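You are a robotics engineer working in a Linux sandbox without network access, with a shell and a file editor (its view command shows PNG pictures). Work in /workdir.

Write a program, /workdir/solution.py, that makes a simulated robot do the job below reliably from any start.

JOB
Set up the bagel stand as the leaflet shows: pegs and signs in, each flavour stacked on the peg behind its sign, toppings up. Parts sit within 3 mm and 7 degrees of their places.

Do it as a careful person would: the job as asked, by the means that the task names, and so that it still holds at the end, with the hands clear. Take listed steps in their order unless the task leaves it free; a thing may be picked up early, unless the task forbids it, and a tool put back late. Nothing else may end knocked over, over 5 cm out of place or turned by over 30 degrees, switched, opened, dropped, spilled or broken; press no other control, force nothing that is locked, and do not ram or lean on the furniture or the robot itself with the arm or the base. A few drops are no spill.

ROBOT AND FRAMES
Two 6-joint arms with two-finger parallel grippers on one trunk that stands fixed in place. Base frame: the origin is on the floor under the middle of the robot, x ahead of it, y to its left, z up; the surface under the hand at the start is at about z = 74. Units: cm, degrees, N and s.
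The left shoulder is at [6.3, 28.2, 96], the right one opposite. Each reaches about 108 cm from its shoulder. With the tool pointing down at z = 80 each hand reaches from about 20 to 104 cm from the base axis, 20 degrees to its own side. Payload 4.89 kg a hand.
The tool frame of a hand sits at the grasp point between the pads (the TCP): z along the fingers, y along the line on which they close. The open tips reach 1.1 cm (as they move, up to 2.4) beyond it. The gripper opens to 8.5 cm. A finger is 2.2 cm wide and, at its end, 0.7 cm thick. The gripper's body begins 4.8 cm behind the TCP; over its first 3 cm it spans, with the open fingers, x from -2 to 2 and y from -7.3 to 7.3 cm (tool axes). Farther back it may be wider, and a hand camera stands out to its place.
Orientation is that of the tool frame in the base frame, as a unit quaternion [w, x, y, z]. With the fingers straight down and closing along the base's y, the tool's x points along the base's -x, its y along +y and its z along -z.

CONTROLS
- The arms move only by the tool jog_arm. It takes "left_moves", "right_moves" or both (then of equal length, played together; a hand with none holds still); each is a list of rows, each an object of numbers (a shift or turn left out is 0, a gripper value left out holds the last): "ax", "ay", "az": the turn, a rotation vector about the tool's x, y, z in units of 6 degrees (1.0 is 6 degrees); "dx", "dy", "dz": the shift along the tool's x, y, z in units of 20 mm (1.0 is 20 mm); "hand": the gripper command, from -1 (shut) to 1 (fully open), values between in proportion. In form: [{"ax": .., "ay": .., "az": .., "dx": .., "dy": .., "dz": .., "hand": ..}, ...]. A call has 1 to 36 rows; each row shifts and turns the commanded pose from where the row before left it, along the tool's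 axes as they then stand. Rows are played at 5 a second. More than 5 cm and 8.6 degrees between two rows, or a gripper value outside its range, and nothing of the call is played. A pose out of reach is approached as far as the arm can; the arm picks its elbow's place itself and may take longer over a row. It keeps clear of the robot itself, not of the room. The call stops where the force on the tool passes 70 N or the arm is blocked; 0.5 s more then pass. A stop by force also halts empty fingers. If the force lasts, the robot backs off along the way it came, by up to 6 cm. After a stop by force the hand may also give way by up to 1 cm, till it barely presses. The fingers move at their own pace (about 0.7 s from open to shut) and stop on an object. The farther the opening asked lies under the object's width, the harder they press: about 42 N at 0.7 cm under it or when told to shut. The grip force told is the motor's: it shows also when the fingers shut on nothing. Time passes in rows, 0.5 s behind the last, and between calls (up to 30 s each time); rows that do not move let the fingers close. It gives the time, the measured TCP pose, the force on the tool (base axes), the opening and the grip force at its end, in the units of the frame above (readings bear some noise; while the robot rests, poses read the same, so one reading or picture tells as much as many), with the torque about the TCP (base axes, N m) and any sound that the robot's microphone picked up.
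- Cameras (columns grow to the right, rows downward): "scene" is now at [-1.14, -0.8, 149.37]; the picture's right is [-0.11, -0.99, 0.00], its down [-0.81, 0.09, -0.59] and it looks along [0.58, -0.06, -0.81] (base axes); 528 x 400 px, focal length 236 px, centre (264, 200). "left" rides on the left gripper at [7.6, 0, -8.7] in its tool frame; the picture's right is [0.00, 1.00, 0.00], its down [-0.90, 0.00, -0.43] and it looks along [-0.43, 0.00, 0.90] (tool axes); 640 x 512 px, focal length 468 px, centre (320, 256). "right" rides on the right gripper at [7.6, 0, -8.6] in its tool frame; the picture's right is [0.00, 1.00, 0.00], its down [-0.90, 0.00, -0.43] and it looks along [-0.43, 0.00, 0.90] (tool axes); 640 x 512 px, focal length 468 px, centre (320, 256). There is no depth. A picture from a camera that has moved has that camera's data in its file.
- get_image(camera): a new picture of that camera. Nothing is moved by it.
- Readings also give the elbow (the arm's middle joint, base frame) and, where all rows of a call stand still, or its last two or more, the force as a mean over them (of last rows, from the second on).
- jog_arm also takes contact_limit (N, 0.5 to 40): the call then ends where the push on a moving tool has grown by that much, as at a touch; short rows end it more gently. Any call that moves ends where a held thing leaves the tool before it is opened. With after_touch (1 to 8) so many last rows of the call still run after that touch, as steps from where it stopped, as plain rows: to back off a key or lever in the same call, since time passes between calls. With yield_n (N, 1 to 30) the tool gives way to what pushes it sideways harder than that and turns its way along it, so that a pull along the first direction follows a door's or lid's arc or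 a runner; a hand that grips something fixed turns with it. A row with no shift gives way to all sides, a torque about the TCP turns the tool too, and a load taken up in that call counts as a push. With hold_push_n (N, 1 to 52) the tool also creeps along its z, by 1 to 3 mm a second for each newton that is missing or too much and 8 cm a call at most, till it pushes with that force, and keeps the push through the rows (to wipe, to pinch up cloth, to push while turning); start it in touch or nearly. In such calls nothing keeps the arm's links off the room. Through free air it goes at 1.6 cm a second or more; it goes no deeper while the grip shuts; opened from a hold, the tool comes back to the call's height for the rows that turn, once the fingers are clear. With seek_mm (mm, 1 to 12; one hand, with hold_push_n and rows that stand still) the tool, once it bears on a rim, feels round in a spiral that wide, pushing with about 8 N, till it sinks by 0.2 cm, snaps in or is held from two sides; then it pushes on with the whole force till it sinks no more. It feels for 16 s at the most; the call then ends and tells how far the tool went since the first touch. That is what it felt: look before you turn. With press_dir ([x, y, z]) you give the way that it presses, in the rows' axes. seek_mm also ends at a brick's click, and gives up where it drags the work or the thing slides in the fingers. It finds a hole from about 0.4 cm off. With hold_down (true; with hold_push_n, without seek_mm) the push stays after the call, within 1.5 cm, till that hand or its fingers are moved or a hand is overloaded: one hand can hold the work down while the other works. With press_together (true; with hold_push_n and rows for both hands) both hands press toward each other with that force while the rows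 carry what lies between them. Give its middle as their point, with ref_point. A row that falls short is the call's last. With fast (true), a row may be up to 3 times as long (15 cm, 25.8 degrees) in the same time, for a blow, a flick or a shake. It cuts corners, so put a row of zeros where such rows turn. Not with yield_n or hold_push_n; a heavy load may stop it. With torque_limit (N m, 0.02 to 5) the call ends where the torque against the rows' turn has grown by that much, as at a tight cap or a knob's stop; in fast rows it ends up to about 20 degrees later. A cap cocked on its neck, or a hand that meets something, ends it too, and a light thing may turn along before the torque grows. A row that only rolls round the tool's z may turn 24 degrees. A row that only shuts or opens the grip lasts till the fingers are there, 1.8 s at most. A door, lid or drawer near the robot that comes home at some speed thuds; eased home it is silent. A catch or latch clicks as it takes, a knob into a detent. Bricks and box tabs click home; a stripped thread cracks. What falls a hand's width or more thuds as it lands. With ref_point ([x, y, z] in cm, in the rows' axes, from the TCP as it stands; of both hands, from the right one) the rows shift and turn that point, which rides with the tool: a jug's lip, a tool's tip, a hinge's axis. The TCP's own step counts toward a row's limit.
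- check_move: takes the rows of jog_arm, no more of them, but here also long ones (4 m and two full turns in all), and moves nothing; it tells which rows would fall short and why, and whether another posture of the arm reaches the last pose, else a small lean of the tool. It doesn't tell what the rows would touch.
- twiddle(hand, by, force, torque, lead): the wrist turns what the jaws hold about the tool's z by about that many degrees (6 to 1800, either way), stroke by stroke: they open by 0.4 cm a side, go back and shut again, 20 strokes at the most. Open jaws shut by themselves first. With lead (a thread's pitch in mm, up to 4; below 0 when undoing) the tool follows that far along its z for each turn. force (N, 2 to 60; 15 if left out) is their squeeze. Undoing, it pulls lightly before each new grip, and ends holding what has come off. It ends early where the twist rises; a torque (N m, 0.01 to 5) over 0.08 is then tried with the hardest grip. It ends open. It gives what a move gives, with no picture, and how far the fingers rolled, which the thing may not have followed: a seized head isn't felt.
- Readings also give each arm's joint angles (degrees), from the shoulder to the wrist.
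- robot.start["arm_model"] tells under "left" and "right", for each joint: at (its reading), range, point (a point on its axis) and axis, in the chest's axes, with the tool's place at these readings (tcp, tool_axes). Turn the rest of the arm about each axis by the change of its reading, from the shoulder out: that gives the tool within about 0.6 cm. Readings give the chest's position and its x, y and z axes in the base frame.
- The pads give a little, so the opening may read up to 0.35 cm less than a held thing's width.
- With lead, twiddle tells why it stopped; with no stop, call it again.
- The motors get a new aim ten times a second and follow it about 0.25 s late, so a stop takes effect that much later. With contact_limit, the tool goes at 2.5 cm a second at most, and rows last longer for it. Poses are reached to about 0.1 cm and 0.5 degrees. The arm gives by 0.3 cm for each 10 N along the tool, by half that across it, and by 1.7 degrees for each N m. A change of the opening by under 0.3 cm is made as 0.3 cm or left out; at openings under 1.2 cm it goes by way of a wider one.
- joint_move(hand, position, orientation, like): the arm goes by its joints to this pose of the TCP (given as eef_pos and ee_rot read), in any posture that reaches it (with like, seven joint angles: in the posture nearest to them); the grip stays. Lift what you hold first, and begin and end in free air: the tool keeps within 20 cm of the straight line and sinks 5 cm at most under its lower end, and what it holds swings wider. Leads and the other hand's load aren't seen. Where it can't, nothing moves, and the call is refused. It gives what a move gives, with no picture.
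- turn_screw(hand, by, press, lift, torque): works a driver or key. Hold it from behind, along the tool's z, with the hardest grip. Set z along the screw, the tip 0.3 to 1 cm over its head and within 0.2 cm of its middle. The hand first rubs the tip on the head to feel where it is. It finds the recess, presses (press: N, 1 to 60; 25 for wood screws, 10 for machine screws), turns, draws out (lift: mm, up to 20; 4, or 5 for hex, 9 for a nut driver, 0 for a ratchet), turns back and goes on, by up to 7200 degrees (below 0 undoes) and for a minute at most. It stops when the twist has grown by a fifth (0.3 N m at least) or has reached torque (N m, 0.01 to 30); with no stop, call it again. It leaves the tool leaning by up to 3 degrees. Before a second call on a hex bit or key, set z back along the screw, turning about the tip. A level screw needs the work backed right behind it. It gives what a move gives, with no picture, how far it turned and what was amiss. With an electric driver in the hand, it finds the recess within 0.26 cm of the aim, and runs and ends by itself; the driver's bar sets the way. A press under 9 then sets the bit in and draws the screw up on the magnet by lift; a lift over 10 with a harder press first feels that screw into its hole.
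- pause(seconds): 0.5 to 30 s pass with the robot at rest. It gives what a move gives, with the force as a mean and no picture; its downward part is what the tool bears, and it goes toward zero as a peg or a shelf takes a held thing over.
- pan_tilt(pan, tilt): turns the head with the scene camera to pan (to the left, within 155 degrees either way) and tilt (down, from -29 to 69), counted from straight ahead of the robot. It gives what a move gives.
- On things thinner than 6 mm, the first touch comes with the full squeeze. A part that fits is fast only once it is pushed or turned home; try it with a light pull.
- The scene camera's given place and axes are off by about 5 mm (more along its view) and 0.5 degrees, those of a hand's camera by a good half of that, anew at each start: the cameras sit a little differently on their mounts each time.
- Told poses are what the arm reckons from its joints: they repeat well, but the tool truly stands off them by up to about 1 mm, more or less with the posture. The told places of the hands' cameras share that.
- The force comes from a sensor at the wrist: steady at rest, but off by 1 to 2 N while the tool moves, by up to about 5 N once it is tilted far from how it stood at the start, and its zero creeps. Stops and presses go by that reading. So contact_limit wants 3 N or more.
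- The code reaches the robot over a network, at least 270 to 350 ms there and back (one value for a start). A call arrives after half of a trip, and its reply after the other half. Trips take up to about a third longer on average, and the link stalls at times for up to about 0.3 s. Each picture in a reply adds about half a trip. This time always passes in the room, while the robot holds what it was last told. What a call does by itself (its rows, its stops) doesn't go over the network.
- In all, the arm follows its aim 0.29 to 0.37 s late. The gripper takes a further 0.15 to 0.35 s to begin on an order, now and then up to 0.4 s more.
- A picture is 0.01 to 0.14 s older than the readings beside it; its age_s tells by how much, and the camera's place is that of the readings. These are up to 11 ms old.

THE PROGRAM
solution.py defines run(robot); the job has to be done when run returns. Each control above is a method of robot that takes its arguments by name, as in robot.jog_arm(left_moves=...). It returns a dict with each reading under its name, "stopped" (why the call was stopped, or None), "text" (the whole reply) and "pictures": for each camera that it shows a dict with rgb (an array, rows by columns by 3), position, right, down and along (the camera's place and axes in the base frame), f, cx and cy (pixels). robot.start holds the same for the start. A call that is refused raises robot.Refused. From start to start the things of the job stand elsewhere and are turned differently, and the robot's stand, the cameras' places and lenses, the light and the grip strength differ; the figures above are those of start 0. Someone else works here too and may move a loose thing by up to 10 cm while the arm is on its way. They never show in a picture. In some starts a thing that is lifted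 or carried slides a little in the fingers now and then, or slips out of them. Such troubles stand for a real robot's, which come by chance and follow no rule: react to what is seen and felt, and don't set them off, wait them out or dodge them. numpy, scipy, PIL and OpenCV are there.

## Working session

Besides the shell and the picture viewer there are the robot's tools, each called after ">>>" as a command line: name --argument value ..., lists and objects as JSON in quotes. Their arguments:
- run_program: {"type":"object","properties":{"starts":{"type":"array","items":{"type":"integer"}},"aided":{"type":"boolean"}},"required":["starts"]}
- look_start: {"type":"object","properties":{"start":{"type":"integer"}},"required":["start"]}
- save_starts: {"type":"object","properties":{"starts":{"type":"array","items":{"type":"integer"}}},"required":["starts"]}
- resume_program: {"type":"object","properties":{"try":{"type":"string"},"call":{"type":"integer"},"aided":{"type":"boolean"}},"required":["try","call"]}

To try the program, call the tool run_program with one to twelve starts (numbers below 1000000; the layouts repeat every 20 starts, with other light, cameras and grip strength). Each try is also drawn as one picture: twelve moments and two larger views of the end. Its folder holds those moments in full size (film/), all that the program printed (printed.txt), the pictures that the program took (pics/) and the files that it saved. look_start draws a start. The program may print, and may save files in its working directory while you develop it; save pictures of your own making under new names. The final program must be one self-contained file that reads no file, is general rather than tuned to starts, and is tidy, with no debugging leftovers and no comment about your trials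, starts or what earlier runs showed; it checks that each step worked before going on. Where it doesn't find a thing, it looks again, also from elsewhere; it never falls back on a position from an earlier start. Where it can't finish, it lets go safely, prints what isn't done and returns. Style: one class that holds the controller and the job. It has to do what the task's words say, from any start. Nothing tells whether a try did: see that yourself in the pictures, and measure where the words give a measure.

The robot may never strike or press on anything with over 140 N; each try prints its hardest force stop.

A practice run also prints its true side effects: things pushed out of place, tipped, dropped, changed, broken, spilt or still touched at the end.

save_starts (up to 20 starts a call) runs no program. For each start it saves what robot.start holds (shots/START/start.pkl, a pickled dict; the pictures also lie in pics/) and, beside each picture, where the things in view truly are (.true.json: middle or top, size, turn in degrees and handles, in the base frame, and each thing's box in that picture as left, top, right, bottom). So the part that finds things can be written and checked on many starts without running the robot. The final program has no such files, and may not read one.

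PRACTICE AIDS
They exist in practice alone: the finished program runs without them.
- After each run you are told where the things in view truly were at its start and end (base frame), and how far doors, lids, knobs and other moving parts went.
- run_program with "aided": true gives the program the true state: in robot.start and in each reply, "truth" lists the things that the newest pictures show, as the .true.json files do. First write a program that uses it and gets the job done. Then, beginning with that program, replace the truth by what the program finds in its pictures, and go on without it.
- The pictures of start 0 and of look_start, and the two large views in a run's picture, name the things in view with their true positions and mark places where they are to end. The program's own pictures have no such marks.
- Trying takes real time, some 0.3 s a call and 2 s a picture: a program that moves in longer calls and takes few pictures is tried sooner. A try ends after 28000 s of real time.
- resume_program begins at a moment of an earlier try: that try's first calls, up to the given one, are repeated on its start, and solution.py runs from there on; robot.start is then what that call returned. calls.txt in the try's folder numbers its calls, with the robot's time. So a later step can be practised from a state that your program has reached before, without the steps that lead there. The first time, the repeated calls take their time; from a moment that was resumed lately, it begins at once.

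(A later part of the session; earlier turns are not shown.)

```bash
cd /workdir; cat src/c_vision.py src/d_find.py
```

```text
    # ------------------------------------------------------------------ seeing

    @staticmethod
    def contour(form, size):
        """Samples of the lines that can make up a form's silhouette.

        Each has a point, a tangent, an outward direction, the radius of the tube round the line
        and the least cosine between the outward direction and the silhouette's normal.
        """
        samples = []

        def circle(centre, radius, count, outward, tube, cosine):
            for angle in (np.arange(count) + 0.5) * 2 * np.pi / count:
                spoke = np.array([np.cos(angle), np.sin(angle), 0.0])
                samples.append((centre + radius * spoke, np.cross(Z, spoke),
                                outward[0] * spoke + outward[1] * Z, tube, cosine))

        def line(centre, tangent, length, count, outward, tube, cosine):
            for share in (np.arange(count) + 0.5) / count - 0.5:
                samples.append((centre + share * length * tangent, tangent, outward, tube, cosine))

        half = np.sqrt(0.5)
        if form == 'bagel':
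            circle(0 * Z, 1.6, 32, (1, 0), 1.24, 0.0)
            circle(0 * Z, 1.8, 10, (-1, 0), 0.97, 0.0)
        elif form == 'peg':
            for side in (-1, 1):
                line(0 * Z, Z, size[2] - 0.4, 14, side * X, size[0] / 2, 0.0)
                circle(side * size[2] / 2 * Z, size[0] / 2, 10, (half, side * half), 0.0, half)
        elif form == 'marks':
            for column in (-1, 0, 1):
                socket, slot = (np.array([column * PITCH, y, BASE_TOP]) for y in (SOCKET_Y, SLOT_Y))
                circle(socket, 0.95, 20, (-1, 0), 0.0, 0.0)
                for side in (-1, 1):
                    line(slot + side * 0.24 * Y, X, 5.2, 9, -side * Y, 0.0, 0.0)
                    line(slot + side * 2.88 * X, Y, 0.2, 2, -side * X, 0.0, 0.0)
        else:
            for axis, first, second in itertools.product(range(3), (-1, 1), (-1, 1)):
                outward = np.roll([0, first, second], axis)
                count = int(np.clip(size[axis] * 1.5, 1, max(10, size[axis] / 2)))
                if form != 'sheet' or outward[2] <= 0:
                    line(outward * size / 2, np.eye(3)[axis], 0.92 * size[axis], count, outward * half, 0.0, half)
        return [np.array(column, np.float32) for column in zip(*samples)]

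    @staticmethod
    def silhouette(contour, pose, eye):
        """Points and outward normals of a contour seen from `eye`, and which of them are on the
        silhouette. The pose may hold many positions and rotations at once."""
        points, tangents, outward, tube, cosine = contour
        position, back = np.float32(pose[0])[..., None, :], np.float32(pose[1]).swapaxes(-1, -2)
        normals = np.cross(tangents, points - (np.float32(eye) - position) @ np.float32(pose[1]))
        normals /= np.sqrt(np.einsum('...i,...i', normals, normals))[..., None] + 1e-6
        facing = np.einsum('...i,...i', normals, outward)
        normals *= np.sign(facing)[..., None]
        return (points + tube[:, None] * normals) @ back + position, normals @ back, np.abs(facing) >= cosine

    def look(self, hand):
        """Takes a picture with a hand's camera."""
        picture = self.robot.get_image(camera=hand)['pictures'][hand]
        logs = np.log(cv2.GaussianBlur(np.float32(picture['rgb']), (0, 0), 0.8) + 6)
        view = Record(hand=hand, colours=logs @ OPPONENT.T, focal=picture['f'],
                      centre=np.array([picture['cx'], picture['cy']]) - 0.5,
                      told=(np.array(picture['position']),
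                            np.transpose([picture[axis] for axis in ('right', 'down', 'along')])))
        self.mount(view)
        view.fingers = np.zeros(logs.shape[:2], np.uint8)
        position, rotation = self.pose(hand)
        opening = self.reply[hand + '_grip_width']
        tip = self.tip(opening)
        finger = ((1.2, -0.1, 0.9, tip + 0.1), (1.2, -0.1, 1.7, tip - 2.2), (1.2, -0.1, 1.9, tip - 3.8))
        knuckle = ((1.4, 0.0, 2.4, tip - 3.6), (2.0, -1.2, 3.4, tip - 6.0), (2.0, -opening / 2, 3.4, -5.0))
        for side, piece in itertools.product((-1, 1), (finger, knuckle)):
            corners = [(face * x, side * (opening / 2 + y), z)
                       for x, inner, outer, z in piece for face in (-1, 1) for y in (inner, outer)]
            self.cover(view, view.fingers, position + corners @ rotation.T)
        return view

    def mount(self, view):
        """Sets a view's camera pose from the told one and the arm's calibration."""
        arm = self.arms[view.hand]
        eye, view.axes = self.chain(view.told, (arm.camera_shift, arm.camera_turn))
        view.eye = eye + arm.offset

    @staticmethod
    def project(view, points):
        local = (points - np.float32(view.eye)) @ np.float32(view.axes)
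        return np.float32(local[..., :2] / np.maximum(local[..., 2:], 0.5) * view.focal + view.centre)

    def sample(self, view, image, points):
        """Values of an image at points in space; NaN outside of the picture."""
        pixels = self.project(view, points)
        values = cv2.remap(image, pixels.reshape(-1, pixels.shape[-2], 2), None, cv2.INTER_LINEAR,
                           borderValue=(np.nan,) * 3)
        return values.reshape(pixels.shape[:-1] + image.shape[2:])

    def cover(self, view, mask, points):
        cv2.fillConvexPoly(mask, cv2.convexHull(np.int32(np.round(self.project(view, points)))), 1)

    def unlikeness(self, view, kind, hidden=()):
        """How far each pixel is from a kind's colour; NaN on the fingers and on hidden things."""
        spread = (0.10, 0.045, 0.25 if kind in ('base', 'tray', 'leaflet') else 0.45)
        scaled = (view.colours - np.float32(self.arms[view.hand].white + KINDS[kind][2])) / np.float32(spread)
        distance = np.minimum(np.sqrt(np.einsum('...i,...i', scaled, scaled)), 8)
        mask = view.fingers.copy()
        for thing in hidden:
            points, normals, on = self.silhouette(self.contours[thing.kind], thing.pose, view.eye)
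            self.cover(view, mask, (points + 0.25 * normals)[on])
        distance[mask > 0] = np.nan
        return distance

    def rate(self, contour, pose, views, maps, margin, least=0.45):
        """Share of the silhouette that has the right colour inside and another one outside.
        It is marked down where less than the share `least` is in view."""
        total = seen = possible = 0
        for view, distance in zip(views, maps):
            points, normals, on = self.silhouette(contour, pose, view.eye)
            inner, outer = (self.sample(view, distance, points + side * normals) for side in (-margin, margin))
            match = np.clip((outer - inner) / 1.2, 0, 1) * np.clip((3.4 - inner) / 1.4, 0, 1)
            visible = on & np.isfinite(match)
            total += np.where(visible, match, 0).sum(-1)
            seen += visible.sum(-1)
            possible += on.sum(-1)
        return total / np.maximum(seen, least * possible + 1e-6)

    def edges(self, contour, pose, view, distance, reach):
        """Looks across the silhouette for edges. Gives the points, their normals, how far out
        the edge lies from each, and the width of a pixel there."""
        points, normals, on = self.silhouette(contour, pose, view.eye)
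        pixel = float(np.linalg.norm(pose[0] - view.eye)) / view.focal
        reach = np.clip(reach / pixel, 3, 30)
        steps = np.arange(-reach - 2.5, reach + 3, 0.5)
        across = points[:, None] + normals[:, None] * (steps * pixel)[:, None]
        profiles = self.sample(view, distance, across)
        slope = np.nan_to_num(gaussian_filter1d(profiles, 2.2, axis=1, order=1, truncate=2.3)) * 2
        inside = np.nan_to_num(np.roll(profiles, 5, axis=1), nan=8)
        strength = slope * np.clip((4.2 - inside) / 2, 0, 1) * np.exp(-0.5 * (steps / reach) ** 2)
        row, best = np.arange(len(points)), strength[:, 5:-5].argmax(1) + 5
        for _ in range(2):
            best = np.clip(best + slope[row[:, None], best[:, None] + [-1, 0, 1]].argmax(1) - 1, 1, len(steps) - 2)
        before, peak, after = (slope[row, best + shift] for shift in (-1, 0, 1))
        found = on & (peak > 0.2) & (before > 0) & (after > 0) & (inside[row, best] < 4.2)
        fine = np.clip(0.5 * (before - after) / np.minimum(before - 2 * peak + after, -1e-6), -1, 1)
        return points[found], normals[found], ((steps[best] + 0.5 * fine) * pixel)[found], pixel

    @staticmethod
    def solve(slopes, misses, noise, prior, state):
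        """Robust least-squares step for a state that has a zero-mean prior."""
        step = np.zeros(len(state))
        for widen in (4, 2, 1, 1):
            weight = 0.25 / (noise ** 2 + ((misses - slopes @ step) / widen) ** 2) / widen ** 2
            weight /= 1 + ((misses - slopes @ step) / (3 * widen * noise)) ** 2
            step = np.linalg.solve(slopes.T * weight @ slopes + np.diag(prior ** -2),
                                   slopes.T * weight @ misses - state * prior ** -2)
        return step

    def fit(self, contour, pose, views, maps, freedom, reach=0.7, frame=np.eye(3)):
        """Moves a pose till its silhouette lies on the edges in the views. `freedom` is how far it
        is expected to shift along and turn about each axis of `frame`."""
        state, fitted = np.zeros(6), pose
        for share in (1, 0.7, 0.45, 0.25, 0.15):
            slopes, misses, noise = [], [], []
            for view, distance in zip(views, maps):
                points, normals, miss, pixel = self.edges(contour, fitted, view, distance, reach * share)
                lever = np.radians(np.cross(points - fitted[0], normals))
                slopes.append(np.hstack([normals @ frame, lever @ frame]))
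                misses.append(miss)
                noise.append(np.full(len(miss), 0.6 * pixel + 0.02 + 0.1 * reach * share))
            state += self.solve(np.vstack(slopes), np.hstack(misses), np.hstack(noise),
                                np.maximum(freedom, 1e-3), state)
            fitted = pose[0] + frame @ state[:3], self.turn(frame @ state[3:]) @ pose[1]
        return fitted

    def guesses(self, kind, view, distance, count, tumbled):
        """Random resting poses of a kind that put it on pixels of its colour."""
        rows, columns = np.nonzero(distance < 1.8)
        chosen = self.random.integers(len(rows), size=count)
        rays = np.c_[(np.c_[columns[chosen], rows[chosen]] - view.centre) / view.focal, np.ones(count)] @ view.axes.T
        rotations = self.turn(self.random.uniform(0, 360, (count, 1)) * Z)
        level = np.full(count, TABLE + (0.4 if KINDS[kind][0] == 'bagel' and not tumbled else 0.0))
        if tumbled:
            leans = self.random.normal(0, 25, (count, 3)) * (self.random.random((count, 1)) < 0.4)
            sides = Rotation.create_group('O').as_matrix()[self.random.integers(24, size=count)]
            rotations = rotations @ self.turn(leans) @ sides
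            level += self.random.choice([0.0, 0.0, 0.0, 0.5, 1.5, 2.6, 2.6], count)
        size = np.array(KINDS[kind][1])
        spots = np.einsum('nij,nj->ni', rotations, self.random.uniform(-0.45, 0.45, (count, 3)) * size)
        heights = level + np.abs(rotations[:, 2]) @ size / 2 + spots[:, 2]
        return view.eye + rays * ((heights - view.eye[2]) / rays[:, 2])[:, None] - spots, rotations

    def detect(self, kind, views, hidden=(), tumbled=False, near=None):
        """Finds things of a kind, standing as they should or `tumbled` anyhow, in the whole
        picture or `near` a point. Gives pairs of rating and pose, the best first."""
        contour, maps = self.contours[kind], [self.unlikeness(view, kind, hidden) for view in views]
        margin = {'peg': 0.4, 'sign': 0.4, 'bagel': 0.5}.get(KINDS[kind][0], 1.0)
        seeds = [self.guesses(kind, view, distance, (8000 if tumbled else 2500) // len(views), tumbled)
                 for view, distance in zip(views, maps) if np.count_nonzero(distance < 1.8) > 20]
        if not seeds:
            return []
        positions, rotations = (np.concatenate(part) for part in zip(*seeds))
        if near is not None:
            close = np.linalg.norm((positions - near)[:, :2], axis=1) < 8
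            positions, rotations = positions[close], rotations[close]
        if not len(positions):
            return []
        order = np.argsort(-self.rate(contour, (positions, rotations), views, maps, margin))
        cells = np.c_[positions[order] // 2.5, np.abs(rotations[order, 2]).argmax(1)]
        kept = order[np.sort(np.unique(cells, axis=0, return_index=True)[1])[:36]]
        positions, rotations = positions[kept], rotations[kept]
        free = np.array([1, 1, tumbled, tumbled, tumbled, 1])
        freedom = free * np.repeat([1.3 * margin, 12.0], 3)
        for scale in np.geomspace(1.3, 0.2, 10):
            steps = self.random.normal(size=(len(positions), 36, 6)) * freedom * scale
            steps[:, 0] = 0
            turns = self.turn(steps[..., 3:].reshape(-1, 3)).reshape(len(positions), -1, 3, 3)
            tried = positions[:, None] + steps[..., :3], turns @ rotations[:, None]
            ratings = self.rate(contour, tried, views, maps, margin * (0.5 + 0.5 * scale))
            best = np.arange(len(positions)), ratings.argmax(1)
            positions, rotations, ratings = tried[0][best], tried[1][best], ratings[best]
        found = []
        for index in np.argsort(-ratings)[:12 if tumbled else 36]:
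            pose = positions[index], rotations[index]
            if ratings[index] > 0.25 and (tumbled or all(np.linalg.norm(pose[0] - p[0]) > 3 for _, p in found)):
                pose = self.fit(contour, pose, views, maps, freedom, margin)
                found.append((float(self.rate(contour, pose, views, maps, max(0.2, margin * 0.6))), pose))
        return sorted(found, key=lambda pair: -pair[0])

    def calibrate(self, hand, views, base):
        """Fits a hand camera's place on its mount, together with the base's pose, to views of the
        base's sockets and slots. The first arm fixes the base; the second is shifted to agree."""
        arm, state = self.arms[hand], np.zeros(10)
        prior = np.array([0.4, 0.4, 0.6, 0.4, 0.4, 0.4, 2.0, 2.0, 0.5, 4.0])
        maps = [self.unlikeness(view, 'base') for view in views]
        pose = base.pose
        for reach in (1.0, 0.8, 0.6, 0.4, 0.25, 0.15, 0.1, 0.1):
            slopes, misses, noise = [], [], []
            for view, distance in zip(views, maps):
                points, normals, miss, pixel = self.edges(self.marks, pose, view, distance, reach)
                swing = np.radians(np.cross(points - view.eye, normals))
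                lever = np.radians(np.cross(points - pose[0], normals))
                slopes.append(np.hstack([-normals @ view.axes, -swing @ view.axes, normals, lever[:, 2:]]))
                misses.append(miss)
                noise.append(np.full(len(miss), 0.5 * pixel + 0.15 * reach))
            state += self.solve(np.vstack(slopes), np.hstack(misses), np.hstack(noise), prior, state)
< truncated lines 244-265 >
...oses = position[None], rotation[None]
            if (position[2] > 90 and self.clearance(hand, poses, balls, self.things)[0] > 2
                    and 24 < self.wrist(hand, poses)[1][0] < 80):
                self.travel(hand, (position, rotation), opening=None if arm.load else 8.5)
                break
        return self.look(hand)

    def overview(self, x, y, swing=0.0):
        """A picture from high above a place on the table."""
        target = np.array([x, y, TABLE + 1])
        hand = self.hand_for(target)
        return self.view(hand, target, 56, swing - self.bearing(hand, target), 15)

    def overviews(self):
        """Pictures of the whole table, one after the other, from ever more places."""
        for x, swing in ((56, 0), (42, 35), (68, -35)):
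            for y in (28, 0, -28):
                yield self.overview(x, y, swing)

    def in_front(self, thing, view):
        """The parts that may hide some of a thing."""
        parts = self.parts(thing) + [arm.load for arm in self.arms.values() if arm.load and arm.load is not thing]
        if thing.form not in HANDLING:
            return parts
        limit = np.linalg.norm(thing.pose[0] - view.eye) - 1
        return [part for part in parts if np.linalg.norm(part.pose[0] - view.eye) < limit
                and np.linalg.norm((part.pose[0] - thing.pose[0])[:2]) > 1.5]

    def match(self, thing, views, freedom, frame=np.eye(3), contour=None, least=0.45):
        """Fits a thing to views, near the pose that it is thought to have. Gives rating and pose."""
        if contour is None:
            contour = self.contours[thing.kind]
            if thing.support is not None:
                surface = thing.support.pose[0][2] + thing.support.size[2] / 2
                shown = thing.pose[0][2] + contour[0] @ thing.pose[1][2] > surface + 0.2
                if thing.form == 'bagel':
                    away = (thing.pose[0] - views[0].eye) * [1, 1, 0] @ thing.pose[1]
                    shown = (contour[3] > 1) & (contour[2] @ away > -0.2 * np.linalg.norm(away))
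                contour = [column[shown] for column in contour]
        maps = [self.unlikeness(view, thing.kind, self.in_front(thing, view)) for view in views]
        margin = 0.2 if thing.form in HANDLING or contour is self.marks else 0.5
        fits = []
        for sunk in (0.0, 0.8, 1.6) if freedom[2] > 0.5 else (0.0,):
            pose = self.fit(contour, self.raised(thing.pose, -sunk), views, maps, np.array(freedom), frame=frame)
            fits.append((float(self.rate(contour, pose, views, maps, margin, least)) - 0.04 * sunk, pose))
        return max(fits, key=lambda pair: pair[0])

    def surface(self, part, view):
        """Colours on a grid over the side of a bagel or sign that faces the camera."""
        axis = 2 if part.form == 'bagel' else 1
        side = np.sign((view.eye - part.pose[0]) @ part.pose[1][:, axis])
        if part.form == 'bagel':
            radius, angle = np.mgrid[1.3:2.3:0.05, 0:2 * np.pi:0.025]
            points = radius * np.cos(angle), radius * np.sin(angle), side * np.sqrt(1 - (radius - 1.8) ** 2)
        else:
            z, x = np.mgrid[-1.9:1.95:0.05, -2.2:2.25:0.05]
            points = x, np.full(x.shape, 0.2 * side), z
        colours = np.float32(view.colours - self.arms[view.hand].white)
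        colours[np.isnan(self.unlikeness(view, part.kind, self.in_front(part, view)))] = np.nan
        return self.sample(view, colours, part.pose[0] + np.stack(points, -1) @ part.pose[1].T), side

    def facing(self, part, views):
        """The view that shows a bagel's or sign's face best."""
        normal = part.pose[1][:, 2 if part.form == 'bagel' else 1]
        return max(views, key=lambda view: abs((view.eye - part.pose[0]) @ normal)
                   / np.linalg.norm(view.eye - part.pose[0]) * np.isfinite(self.surface(part, view)[0]).mean())

    def looks_right(self, part, views):
        """Whether a part's colour is nearer to its own flavour's than to any other."""
        if part.form == 'peg':
            return True
        colours = self.surface(part, self.facing(part, views))[0]
        colours = colours[len(colours) // 2 if part.support and part.form == 'sign' else 0:].reshape(-1, 3)
        colours = colours[np.isfinite(colours[:, 0])]
        if len(colours) < 100:
            return False
        colour = np.median(colours, 0)
        return part.kind == min((kind for kind in KINDS if KINDS[kind][0] == part.form),
                                key=lambda kind: np.linalg.norm((colour - KINDS[kind][2]) / [0.15, 0.04, 0.3]))

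    @staticmethod
    def speckle(colours):
        """Fine detail of the lightness along the rows of a grid of colours."""
        lightness = colours[..., 2]
        return np.abs(gaussian_filter1d(lightness, 0.8, axis=1) - gaussian_filter1d(lightness, 3, axis=1))

    def find_top(self, part, views):
        """Turns a part's frame so that z points to a bagel's toppings or to a sign's lettered half."""
        colours, side = self.surface(part, self.facing(part, views))
        detail = np.nan_to_num(self.speckle(colours))
        if part.form == 'bagel':
            wrong = (np.percentile(detail, 93) > 0.03) != (side > 0)
        else:
            wrong = detail[:len(detail) // 2].sum() > detail[len(detail) // 2:].sum()
        if wrong:
            part.pose = part.pose[0], part.pose[1] @ self.turn(180 * Y)

    def level(self, part, views):
        """Takes a part to rest squarely on the surface under it, if it looks much as if it did."""
        position, rotation = part.pose
        axis = np.abs(rotation[2]).argmax()
        if part.form == 'peg' and axis != 2:
            up = Z - rotation[:, 2] * rotation[2, 2]
        else:
            up = rotation[:, axis] * np.sign(rotation[2, axis])
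        correction = Rotation.align_vectors([Z], [up])[0]
        square = self.thing(part.kind, (position.copy(), correction.as_matrix() @ rotation))
        square.pose[0][2] = self.floor(position) + self.half_height(part, square.pose[1])
        limit = 12 if part.form == 'bagel' else 6
        if np.degrees(correction.magnitude()) < limit and abs(square.pose[0][2] - position[2]) < 0.35:
            part.pose = self.match(square, views, (0.3, 0.3, 0, 0, 0, 2))[1]

    def note_bagels(self, view):
        """Brings the list of the loose bagels up to date with a picture."""
        for bagel in self.parts():
            if bagel.form == 'bagel' and not bagel.placed:
                shown = np.isfinite(self.surface(bagel, view)[0]).mean()
                if shown > 0.9 and self.match(bagel, [view], (0.4, 0.4, 0, 0, 0, 0))[0] < 0.45:
                    self.things = self.others(bagel)
        for _, flavour, count in COLUMNS:
            kind = flavour + ' bagel'
            if sum(thing.kind == kind for thing in self.things) >= count:
                continue
            for rating, pose in self.detect(kind, [view], self.parts()):
                bagel = self.thing(kind, pose)
                free = all(self.distance(thing, pose[0]) > 1.8 for thing in self.things if thing.form != 'tray')
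                if rating > 0.75 and free and self.looks_right(bagel, [view]):
                    bagel.pose[0][2] = self.floor(pose[0]) + bagel.size[2] / 2
                    self.things.append(bagel)

    def find_base(self, view):
        """The base's pose, if the picture shows its outline, sockets and slots."""
        for _, (position, rotation) in self.detect('base', [view], self.parts())[:3]:
            turns = [self.thing('base', (position, self.turn(yaw * Z) @ rotation)) for yaw in (0, 180)]
            rating, pose = max((self.match(base, [view], (1, 1, 0, 0, 0, 3), contour=self.marks) for base in turns),
                               key=lambda pair: pair[0])
            if rating > 0.5:
                return pose
        return None

    def note_fixtures(self, views):
        """Finds the rack, the trays and the leaflet; what is seated in the rack moves with it."""
        for kind, count, least in (('rack', 1, 0.7), ('tray', 2, 0.62), ('leaflet', 1, 0.6)):
            known = [thing for thing in self.things if thing.kind == kind]
            hidden = [self.base] + [thing for thing in self.things if kind == 'leaflet' and thing.form == 'tray']
            found = [pair for view in views for pair in self.detect(kind, [view], hidden)[:2] if pair[0] > least]
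            kept = []
            for _, (position, rotation) in sorted(found, key=lambda pair: -pair[0]):
                if len(kept) < count and all(np.linalg.norm(position - other) > 22 for other in kept):
                    kept.append(position)
                    if rotation[0, 1] < 0:
                        rotation = self.turn(180 * Z) @ rotation
                    fixture = self.thing(kind, (position, rotation))
                    if kind == 'leaflet':
                        fixture.size = np.array([42.0, 14.0, 32.0])
                        fixture.pose = self.chain(fixture.pose, (np.array([0, 6.0, 14.0]), np.eye(3)))
                    same = [thing for thing in known if np.linalg.norm(thing.pose[0] - fixture.pose[0]) < 14]
                    if same:
                        self.shift(same[0], fixture.pose)
                    elif len(known) < count:
                        self.things.append(fixture)

    def note_rack(self, rack):
        """Looks which pegs and signs stand in the rack."""
        self.things = [thing for thing in self.things if thing.support is not rack]
        hand = self.hand_for(rack.pose[0])
        square = self.angles(rack.pose[1])[2] + 90 - self.bearing(hand, rack.pose[0])
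        views = [self.view(hand, rack.pose[0] + 3 * Z, 33, square + swing, lean) for swing, lean in ((0, 28), (25, 40))]
        rack.pose = self.match(rack, views, (1, 1, 0, 0, 0, 3))[1]
        for (form, y), column in itertools.product((('sign', RACK_SIGN_Y), ('peg', RACK_PEG_Y)), (-1, 0, 1)):
            options = []
            for kind in (kind for kind in KINDS if KINDS[kind][0] == form):
                place = np.array([column * RACK_PITCH, y, RACK_FLOOR + KINDS[kind][1][2] / 2])
                part = self.thing(kind, self.chain(rack.pose, (place, np.eye(3))))
                part.support = rack
                rating, part.pose = self.match(part, views, (0.4, 0.4, 0, 0, 0, 1))
                if rating > 0.4 and self.looks_right(part, views):
                    options.append((rating, part))
            if options:
                self.things.append(max(options, key=lambda pair: pair[0])[1])

    def survey(self):
        """Finds everything on the table and calibrates both hand cameras on the base."""
        views, pose = [], None
        for view in self.overviews():
            views.append(view)
            pose = pose or self.find_base(view)
            if pose and len(views) >= 3:
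                break
        else:
            raise RuntimeError('the base was not found')
        self.base = self.thing('base', pose)
        self.things.append(self.base)
        self.note_fixtures(views)
        for hand in ('right', 'left'):
            self.calibrate_arm(hand, fixes_base=hand == 'right')
        for view in views:
            self.mount(view)
        self.note_fixtures(views)
        for view in views:
            self.note_bagels(view)
        for rack in [thing for thing in self.things if thing.kind == 'rack']:
            self.note_rack(rack)

    def calibrate_arm(self, hand, fixes_base):
        arm = self.arms[hand]
        for _ in range(3):
            target = self.base.pose[0] + BASE_TOP * Z
            views = [self.view(hand, target, *place)
                     for place in ((38, 0, 5), (27, -70, 25), (27, 0, 42), (27, 70, 25), (25, 0, 0))]
            rating, pose = self.calibrate(hand, views, self.base)
            if rating > 0.8 and fixes_base:
                arm.offset = (TABLE + BASE_TOP - pose[0][2]) * Z
                self.base.pose = pose[0] + arm.offset, pose[1]
            elif rating > 0.8:
                arm.offset = self.base.pose[0] - pose[0]
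            if rating > 0.8 and np.linalg.norm(arm.offset[:2]) < 0.5:
                arm.aim = self.pose(hand)
                return
            arm.offset, arm.camera_shift, arm.camera_turn = np.zeros(3), np.zeros(3), np.eye(3)
            self.refind_base(hand)
        raise RuntimeError('the %s camera could not be calibrated' % hand)

    def refind_base(self, hand):
        for place in ((40, 0, 15), (45, 60, 25), (52, -60, 15)):
            pose = self.find_base(self.view(hand, self.base.pose[0], *place))
            if pose:
                return self.shift(self.base, pose)
        raise RuntimeError('the base was not found again')

    def check_base(self, view):
        """Follows the base in a picture taken over it; false if it is no longer there."""
        rating, pose = self.match(self.base, [view], (0.2, 0.2, 0, 0, 0, 0.7), contour=self.marks, least=0.2)
        if rating > 0.65:
            self.shift(self.base, pose)
            return True
        return self.match(self.base, [view], (0.1, 0.1, 0, 0, 0, 0.3), least=0.1)[0] > 0.5

    def inspect(self, kind, position):
        """Looks closely, from four sides, for a part in any pose near a place."""
        hand = self.hand_for(position)
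        views = [self.view(hand, position, 28, *place) for place in ((-80, 35), (0, 32), (0, 3), (80, 35))]
        for rating, pose in self.detect(kind, views, self.parts(), True, position)[:3]:
            part = self.thing(kind, pose)
            for _ in range(2):
                part.pose = self.match(part, views, (0.5, 0.5, 0.5, 20, 20, 20))[1]
            if rating > 0.6 and self.looks_right(part, views):
                self.level(part, views)
                if part.form != 'peg':
                    self.find_top(part, views)
                self.things.insert(0, part)
                return part
        return None

    def search(self, kind, near):
        """Looks for a part that is not where it was: first round `near`, then all over the table."""
        first = (self.view(self.hand_for(near), np.r_[near[:2], TABLE + 2], 42, *place)
                 for place in ((0, 8), (70, 30)) if near is not None)
        tried = []
        for view in itertools.chain(first, self.overviews()):
            self.note_fixtures([view])
            hidden = self.parts() + [thing for thing in self.things if thing.kind == 'rack']
            for rating, (position, _) in self.detect(kind, [view], hidden, True):
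                if rating > 0.6 and all(np.linalg.norm((position - other)[:2]) > 5 for other in tried):
                    tried.append(position)
                    part = self.inspect(kind, position)
                    if part:
                        return part
        return self.inspect(kind, np.r_[near[:2], TABLE + 2]) if near is not None else None
```

```bash
cd /workdir; cat src/e_plan.py src/f_job.py
```

```text
    # ------------------------------------------------------------------ planning

    def grasps(self, part):
        """Ways to take a part: pairs of tool pose and the part's width between the pads."""
        position, rotation = part.pose
        if part.form == 'sign':
            pinches = [(rotation @ self.turn(spin * Z), 1.4, part.size[0]) for spin in (0, 180)]
            pinches += [(rotation @ self.turn(spin * Y), 0.0, part.size[2]) for spin in (90, -90)]
        else:
            level = np.degrees(np.arctan2(-rotation[2, 0], rotation[2, 1])) if abs(rotation[2, 2]) < 0.999 else 0
            ends, along = ((0, 180), part.size[2] / 2 - 1.8) if part.form == 'peg' else ((0,), 0.0)
            pinches = [(rotation @ self.turn((level + spin) * Z) @ self.turn(end * X), along, part.size[0])
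                       for spin in range(0, 360, 15) for end in ends]
        handling = HANDLING[part.form]
        bottom = position[2] - self.half_height(part, rotation)
        pitches = self.turn(np.arange(0, 360, 15)[:, None] * X) @ -np.array([Y, X, Z])
        for frame, along, width in pinches:
            point = position + along * frame[:, 2]
            room = point[2] - bottom - handling.gap
            for tool in frame @ pitches:
                slant, steep = abs(tool[2, 0]), -tool[2, 2]
                if steep > 0.45 and abs(tool[2, 1]) < 0.6:
                    # A slanted finger has only its lower corner beside a flat part.
                    side = 1.1 if slant < 0.1 else min(1.1, room / (steep + slant))
                    depth = min(handling.depth, (room - side * slant) / steep)
                    touch = np.array([(side - 1.1) * np.sign(tool[2, 0]), 0, self.tip(width) - depth])
                    yield (point - tool @ touch, tool), width

    def effort(self, hand, poses, opening, things):
        """How awkward each of some tool poses is; infinite where it is blocked or out of reach."""
        positions, rotations = (np.array(column) for column in zip(*poses))
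        balls = self.body(opening)
        tight = self.clearance(hand, (positions, rotations), balls, things)
        roomy = np.min([self.clearance(hand, (positions - back * rotations[..., 2] + 0.45 * Z, rotations), balls, things)
                        for back in (0, 1.5, 3, 5.5)], 0)
        _, stretch, roll = self.wrist(hand, (positions, rotations))
        lean = np.degrees(np.arccos(np.clip(-rotations[:, 2, 2], -1, 1)))
        cost = (12 * np.maximum(0.6 - roomy, 0) + (roll / 130) ** 2 + (lean / 40) ** 2
                + 0.01 * stretch + 0.4 * np.maximum(stretch - 75, 0) + 0.2 * np.maximum(32 - stretch, 0))
        return np.where((tight > -0.15) & (roomy > 0.05) & (stretch < 80.5) & (roll < 168) & (lean < 64), cost, np.inf)

    def seat_pose(self, seat, turn=np.eye(3)):
        return self.chain(self.base.pose, (seat.position, turn))

    def seatings(self, part, hold, seat):
        """Ways to put a held part into its seat: (cost, tool pose, the part's turn on the base)."""
        if part.form == 'sign':
            turns = [(0.0, np.eye(3)), (4.0, self.turn(180 * Z))]
        elif part.form == 'peg':
            upright = self.turn(180 * (hold[0] @ hold[1][:, 2] > 0) * X)
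            turns = [(0.0, turn @ upright) for turn in self.turn(np.arange(0, 360, 15)[:, None] * Z)]
        elif hold[1][2, 2] < -0.98:
            turns = [(0.0, turn) for turn in self.turn(np.arange(0, 360, 15)[:, None] * Z)]
        else:
            turns = []
        return [(cost, self.tool_at(seat, turn, hold), turn) for cost, turn in turns]

    def tool_at(self, seat, turn, hold):
        """Where the tool lets go of a part: at its seat, or as low as a peg leaves room for the palm."""
        tool = self.chain(self.seat_pose(seat, turn), self.invert(hold))
        if seat.peg_top is None:
            return tool
        return self.raised(tool, max(0.12, self.base.pose[0][2] + seat.peg_top - 4.45 - tool[0][2]))

    def free_spot(self, part):
        """A clear place on the table near a part, among the other things."""
        fixtures = [thing for thing in self.things if thing.form in ('box', 'tray')]
        corners = np.vstack([thing.pose[0] + self.contours[thing.kind][0] @ thing.pose[1].T for thing in fixtures])
        low, high = corners.min(0) + 4, corners.max(0) - 4
        spots = np.mgrid[max(low[0], 32):min(high[0], 72):1.5, low[1]:high[1]:1.5, TABLE + 0.5:TABLE + 1]
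        spots = spots.reshape(3, -1).T
        room = np.min([self.distance(thing, spots) for thing in self.others(part)], 0)
        merit = np.minimum(room, 10) - 0.06 * np.linalg.norm(spots - part.pose[0], axis=1)
        return spots[(merit + self.random.normal(0, 0.3, len(spots))).argmax()]

    def restings(self, part, hold, spot, opening):
        """Ways to lay a held part down at a spot: (cost, tool pose, None). A bagel is let go so that
        it tips over toppings up, if the hand can turn it that far."""
        pitches = np.arange(-55, 56, 5)
        ups = np.array([(self.tool(0, pitch) @ hold[1])[2] for pitch in pitches])
        if part.form == 'bagel':
            costs = np.where(ups[:, 2] > 0.3, 3 * (1 - ups[:, 2]), 12 + 5 * ups[:, 2])
        else:
            costs = 10 * (np.abs(ups[:, 2]) if part.form == 'peg' else np.hypot(ups[:, 0], ups[:, 2]))
        options, balls = [], self.body(opening)
        for yaw in range(0, 360, 30):
            rotation = self.tool(yaw, pitches[costs.argmin()])
            position = spot - rotation @ hold[0]
            position[2] = TABLE + 0.15 + max(self.half_height(part, rotation @ hold[1]) - rotation[2] @ hold[0],
                                             (balls[:, 3] - balls[:, :3] @ rotation[2]).max())
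            options.append((costs.min(), (position, rotation), None))
        return options

    def plans(self, part, seat):
        """Ways to bring a part to its seat or, with no seat, to a free spot; the easiest first."""
        others, plans = self.others(part), []
        grasps = list(self.grasps(part))
        spot = None if seat else self.free_spot(part)
        bystanders = [thing for thing in others if not (seat and thing.form == 'peg' and thing.placed
                                                        and self.distance(thing, self.seat_pose(seat)[0]) < 0)]
        for hand, width in itertools.product(SIDES, sorted({width for _, width in grasps})):
            tools = [tool for tool, across in grasps if across == width]
            opening = width + HANDLING[part.form].spare
            costs = self.effort(hand, tools, opening, others) + 0.5 * self.arms[hand].parked
            count = 0
            for index in np.argsort(costs):
                if not np.isfinite(costs[index]) or count > 40:
                    break
                hold = self.chain(self.invert(tools[index]), part.pose)
                options = self.seatings(part, hold, seat) if seat else self.restings(part, hold, spot, opening)
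                if not options:
                    continue
                count += 1
                extras, goals, turns = zip(*options)
                swings = [abs(self.split(hand, goal)[6] - self.split(hand, tools[index])[6]) for goal in goals]
                totals = costs[index] + self.effort(hand, goals, opening, bystanders) + extras + np.array(swings) / 300
                best = totals.argmin()
                if np.isfinite(totals[best]):
                    plans.append(Record(cost=totals[best], hand=hand, width=width, opening=opening, hold=hold,
                                        pick=tools[index], goal=goals[best], turn=turns[best], seat=seat))
        return sorted(plans, key=lambda plan: plan.cost)

    def choose(self, part, seat):
        """The easiest plan that the arm can carry out; a part that is awkward to take goes aside first."""
        for target in (seat, None):
            for plan in self.plans(part, target)[:14]:
                self.use(plan.hand)
                above = self.backed(plan.pick, 8)
                if self.reachable(plan.hand, [above, plan.pick, above, self.raised(plan.goal, 8), plan.goal]):
                    return plan
        raise RuntimeError('there is no way to take the %s' % part.kind)

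    def detour(self, part, seat):
        """Corners that keep a carried part from passing over the other pegs and their stacks."""
        x, y, _ = self.chain(self.invert(self.base.pose), part.pose)[0]
        goal = seat.position[0]
        if part.form != 'sign':
            corners = [(goal, SOCKET_Y + 7 * np.sign(y - SOCKET_Y))]
        elif y < SLOT_Y + 1:
            corners = []
        else:
            end = 18 * np.sign(x + goal if y > 8 else x)
            corners = [(end, 9)] * bool(y > 8) + [(end, -9), (goal, -9)]
        return [self.chain(self.base.pose, (np.array([*corner, 0]), np.eye(3)))[0][:2] for corner in corners]

    # ------------------------------------------------------------------ handling

    def approach(self, part, plan):
        """Brings the open fingers round a part, looking on the way; false if it has been moved."""
        hand, standoff = plan.hand, HANDLING[part.form].standoff
        planned = part.pose[0]
        for back in (standoff + 6, standoff, 0):
            goal = self.backed(self.chain(part.pose, self.invert(plan.hold)), back)
            if back > standoff:
                self.travel(hand, goal, opening=plan.opening)
            elif back:
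                self.move(hand, goal, step=2.0)
            elif self.move(hand, goal, step=0.5, contact_limit=5) and self.miss(hand, goal)[0] > 0.4:
                self.move(hand, self.backed(goal, standoff + 4), step=2.0)
                self.things = self.others(part)
                raise RuntimeError('the fingers met something on their way to the %s' % part.kind)
            view = self.look(hand)
            spin = 2.0 * (part.form == 'sign' or abs(part.pose[1][2, 2]) < 0.5)
            rating, pose = self.match(part, [view], (0.4, 0.4, 0, 0, 0, spin), least=0.3)
            slack = 1.0 if back else 0.5
            there = rating > (0.55 if part.form == 'bagel' else 0.3)
            if there:
                part.pose = pose
            if not there or np.linalg.norm(pose[0] - planned) > slack:
                self.move(hand, self.backed(goal, standoff + 6 - back), step=2.0)
                if not there:
                    self.things = self.others(part)
                return False
            planned = pose[0]
            if part.form == 'bagel' and back:
                before = part.pose[1], len(self.things)
                if back > standoff:
                    self.note_bagels(view)
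                else:
                    self.find_top(part, [view])
                if part.pose[1] is not before[0] or len(self.things) > before[1]:
                    return False
        return True

    def take(self, part, plan):
        """Closes the fingers on a part, gently if it is a bagel, and lifts it clear."""
        hand = plan.hand
        if part.form == 'bagel':
            for opening in (5.25, 5.1, 4.95, 4.8):
                if self.grip(hand, opening) > 2.5 or opening < 4.9:
                    break
                self.grip(hand, opening + 0.45)
        else:
            self.grip(hand, 0.0 if part.form == 'peg' else plan.width - 0.35)
        self.things = self.others(part)
        part.hold = self.chain(self.invert(self.pose(hand)), part.pose)
        part.hold[0][1] = plan.hold[0][1]
        part.home, part.support = (part.pose, part.support), None
        self.arms[hand].load = part
        start = self.arms[hand].aim
        if self.holding(hand):
            self.move(hand, self.raised(start, 2.6), step=0.8)
        if not self.holding(hand):
            raise RuntimeError('the %s did not come along' % part.kind)
        part.pose = self.chain(self.pose(hand), part.hold)

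    def check_hold(self, hand, view):
        """Measures how the carried part sits in the fingers."""
        part, tool = self.arms[hand].load, self.pose(hand)
        part.pose = self.chain(tool, part.hold)
        sideways = tool[1][:, 1] * [1, 1, 0] / np.hypot(*tool[1][:2, 1])
        frame = np.transpose([np.cross(sideways, Z), sideways, Z])
        pivot = {'peg': 1.0, 'bagel': 2.0, 'sign': 4.0}[part.form]
        rating, pose = self.match(part, [view], (0.15, 0.1, 0.6, 1.0, pivot, 1.0), frame, least=0.3)
        if rating > 0.4:
            part.pose, part.hold = pose, self.chain(self.invert(tool), pose)
        elif not self.holding(hand):
            raise RuntimeError('the %s slipped out' % part.kind)

    def insert(self, plan):
        """Carries the part to its seat and lowers it in; false if it would not go in."""
        hand, seat = plan.hand, plan.seat
        part = self.arms[hand].load
        mouth = BASE_TOP if seat.peg_top is None else seat.peg_top
        height = mouth + 0.9 + part.size[2] / 2 - seat.position[2]

        def hover():
            return self.raised(self.chain(self.seat_pose(seat, plan.turn), self.invert(part.hold)), height)

        def gap():
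            return (self.chain(self.pose(hand), part.hold)[0] - self.seat_pose(seat)[0])[2]

        self.travel(hand, hover(), corners=self.detour(part, seat))
        for attempt in range(4):
            view = self.look(hand)
            self.check_hold(hand, view)
            if not self.check_base(view):
                self.refind_base(hand)
                self.travel(hand, hover())
                continue
            self.settle(hand, hover())
            goal = self.tool_at(seat, plan.turn, part.hold)
            if part.form == 'bagel':
                if self.move(hand, goal, step=0.5, contact_limit=5) and gap() < height - 2.4:
                    self.move(hand, goal, step=0.5, contact_limit=4)
                if gap() < height - 2.4:
                    return True
            else:
                self.move(hand, self.raised(goal, -0.15), step=0.4, contact_limit=6)
                if gap() > 0.9 and self.holding(hand):
                    down = self.pose(hand)[1].T @ -Z
                    self.jog(hand, [{'dz': 0.0} for _ in range(3)], hold_push_n=8, seek_mm=4, press_dir=down.tolist())
                    self.arms[hand].aim = self.pose(hand)
                    self.check_hold(hand, self.look(hand))
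                if gap() < 0.9:
                    return True
            self.move(hand, self.raised(self.pose(hand), height - gap()), step=1.0)
            if not self.holding(hand):
                raise RuntimeError('the %s slipped out' % part.kind)
            self.settle(hand, hover())
        return False

    def let_go(self, hand, opening):
        """Opens the fingers and draws the hand back."""
        part, self.arms[hand].load = self.arms[hand].load, None
        part.pose = self.chain(self.pose(hand), part.hold)
        self.grip(hand, opening)
        start = self.arms[hand].aim
        self.move(hand, self.backed(start, 2), step=1.0)
        self.move(hand, self.backed(start, 8))

    def lay_down(self, hand, goal=None):
        """Sets the carried part down on the table, at a free spot if no pose is given."""
        part = self.arms[hand].load
        opening = self.reply[hand + '_grip_width'] + HANDLING[part.form].spare
        if goal is None:
            part.pose = self.chain(self.pose(hand), part.hold)
            goals = [option[1] for option in self.restings(part, part.hold, self.free_spot(part), opening)]
            goal = goals[self.effort(hand, goals, opening, self.things).argmin()]
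        self.travel(hand, self.raised(goal, 2))
        self.move(hand, goal, step=0.5, contact_limit=5)
        self.let_go(hand, opening)

    def seated(self, seat, view):
        """Checks in a picture that a seat is filled, and notes the part if it is."""
        part = self.thing(seat.kind, self.seat_pose(seat))
        part.support, part.placed = self.base, True
        rating, pose = self.match(part, [view], (0.15, 0.15, 0.25, 1.5, 1.5, 1.0), least=0.35)
        if rating > 0.55 and np.linalg.norm(pose[0] - part.pose[0]) < 0.6:
            seat.part = part
            self.things.append(part)
        return seat.part is not None

    def verify(self, seat, hand=None):
        """Looks whether a seat is filled: from where a hand is, then from two more sides."""
        if hand and self.seated(seat, self.look(hand)):
            return True
        position = self.seat_pose(seat)[0]
        hand = hand or self.hand_for(position)
        front = self.angles(self.turn((90 - self.bearing(hand, position)) * Z) @ self.base.pose[1])[2]
        swing = front if abs(front) < 140 else front - 180 * np.sign(front)
        for change, lean in ((-15, 30), (20, 18)):
            view = self.view(hand, position, 27, swing + change, lean)
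            if not self.check_base(view):
                self.refind_base(hand)
            elif self.seated(seat, view):
                return True
        return False

    # ------------------------------------------------------------------ the job

    def seats(self):
        """The places on the base, in the leaflet's order."""
        pegs, bagels, signs = [], [], []
        for column, (peg, flavour, count) in enumerate(COLUMNS):
            x, foot, length = (column - 1) * PITCH, BASE_TOP - HOLE_DEPTH, KINDS[peg][1][2]
            under = Record(kind=peg, position=np.array([x, SOCKET_Y, foot + length / 2]),
                           peg_top=None, under=None, part=None)
            pegs.append(under)
            for layer in range(count):
                under = Record(kind=flavour + ' bagel', position=np.array([x, SOCKET_Y, BASE_TOP + 1 + 2 * layer]),
                               peg_top=foot + length, under=under, part=None)
                bagels.append(under)
            signs.append(Record(kind=flavour + ' sign', position=np.array([x, SLOT_Y, foot + 2.3]),
                                peg_top=None, under=None, part=None))
        return pegs + bagels + signs

    def recover(self, seat, part, hand):
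        """After a part has been lost: is it in its seat, back where it came from, or elsewhere?"""
        near = part.pose[0]
        if np.linalg.norm((near - self.seat_pose(seat)[0])[:2]) < 5 and self.verify(seat):
            return
        home, support = getattr(part, 'home', (part.pose, part.support))
        if support is not None and np.linalg.norm((near - home[0])[:2]) < 5:
            self.note_fixtures([self.overview(*support.pose[0][:2])])
            self.note_rack(support)
            loose = sum(thing.kind == part.kind for thing in self.things)
            if loose >= sum(other.kind == part.kind for other in self.seats()):
                return
        self.search(part.kind, near)

    def attempt(self, seat):
        """One go at filling a seat. It may end with the part only moved to a better place."""
        loose = [thing for thing in self.things if thing.kind == seat.kind and not thing.placed]
        part = loose[0] if loose else self.search(seat.kind, None)
        if part is None:
            raise LookupError('it was not found')
        hand = None
        try:
            plan = self.choose(part, seat)
            hand = plan.hand
            if self.approach(part, plan):
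                self.take(part, plan)
                if plan.seat and self.insert(plan):
                    self.let_go(hand, plan.opening)
                    if self.verify(seat, hand):
                        return
                else:
                    self.lay_down(hand, None if plan.seat else plan.goal)
                    if self.inspect(part.kind, part.pose[0]):
                        return
        except (RuntimeError, self.robot.Refused) as trouble:
            print('%s: %s' % (seat.kind, trouble))
            self.free_hands()
        if all(thing is not part for thing in self.things):
            self.recover(seat, part, hand)

    def free_hands(self):
        """Sets down what a hand still holds, and lifts the hand clear."""
        for hand, arm in self.arms.items():
            if arm.load and self.holding(hand):
                try:
                    self.lay_down(hand)
                except RuntimeError as trouble:
                    print(trouble)
            if arm.load:
                self.let_go(hand, min(8.5, arm.load.size[0] + 1.5))

    def fill(self, seat):
        for _ in range(9):
            try:
                self.attempt(seat)
            except LookupError as trouble:
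                return print('%s: %s' % (seat.kind, trouble))
            except (RuntimeError, self.robot.Refused) as trouble:
                print('%s: %s' % (seat.kind, trouble))
            if seat.part:
                return

    def review(self, seats):
        """Looks once more at the signs and at the top of each stack, and forgets what is not there."""
        for seat in reversed(seats):
            if seat.part and not any(other.under is seat and other.part for other in seats):
                self.things, seat.part = self.others(seat.part), None
                self.verify(seat, self.hand_for(self.base.pose[0]))

    def work(self):
        seats = self.seats()
        try:
            self.survey()
            for _ in range(2):
                for seat in seats:
                    if not seat.part and (seat.under is None or seat.under.part):
                        self.fill(seat)
                self.review(seats)
                if all(seat.part for seat in seats):
                    break
        except (RuntimeError, self.robot.Refused) as trouble:
            print(trouble)
            self.free_hands()
        for hand in SIDES:
            try:
                self.park(hand)
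            except (RuntimeError, self.robot.Refused) as trouble:
                print(trouble)
        missing = [seat.kind for seat in seats if not seat.part]
        print('Not in place: ' + ', '.join(missing) if missing else 'The bagel stand is set up.')


def run(robot):
    BagelStand(robot).work()
```

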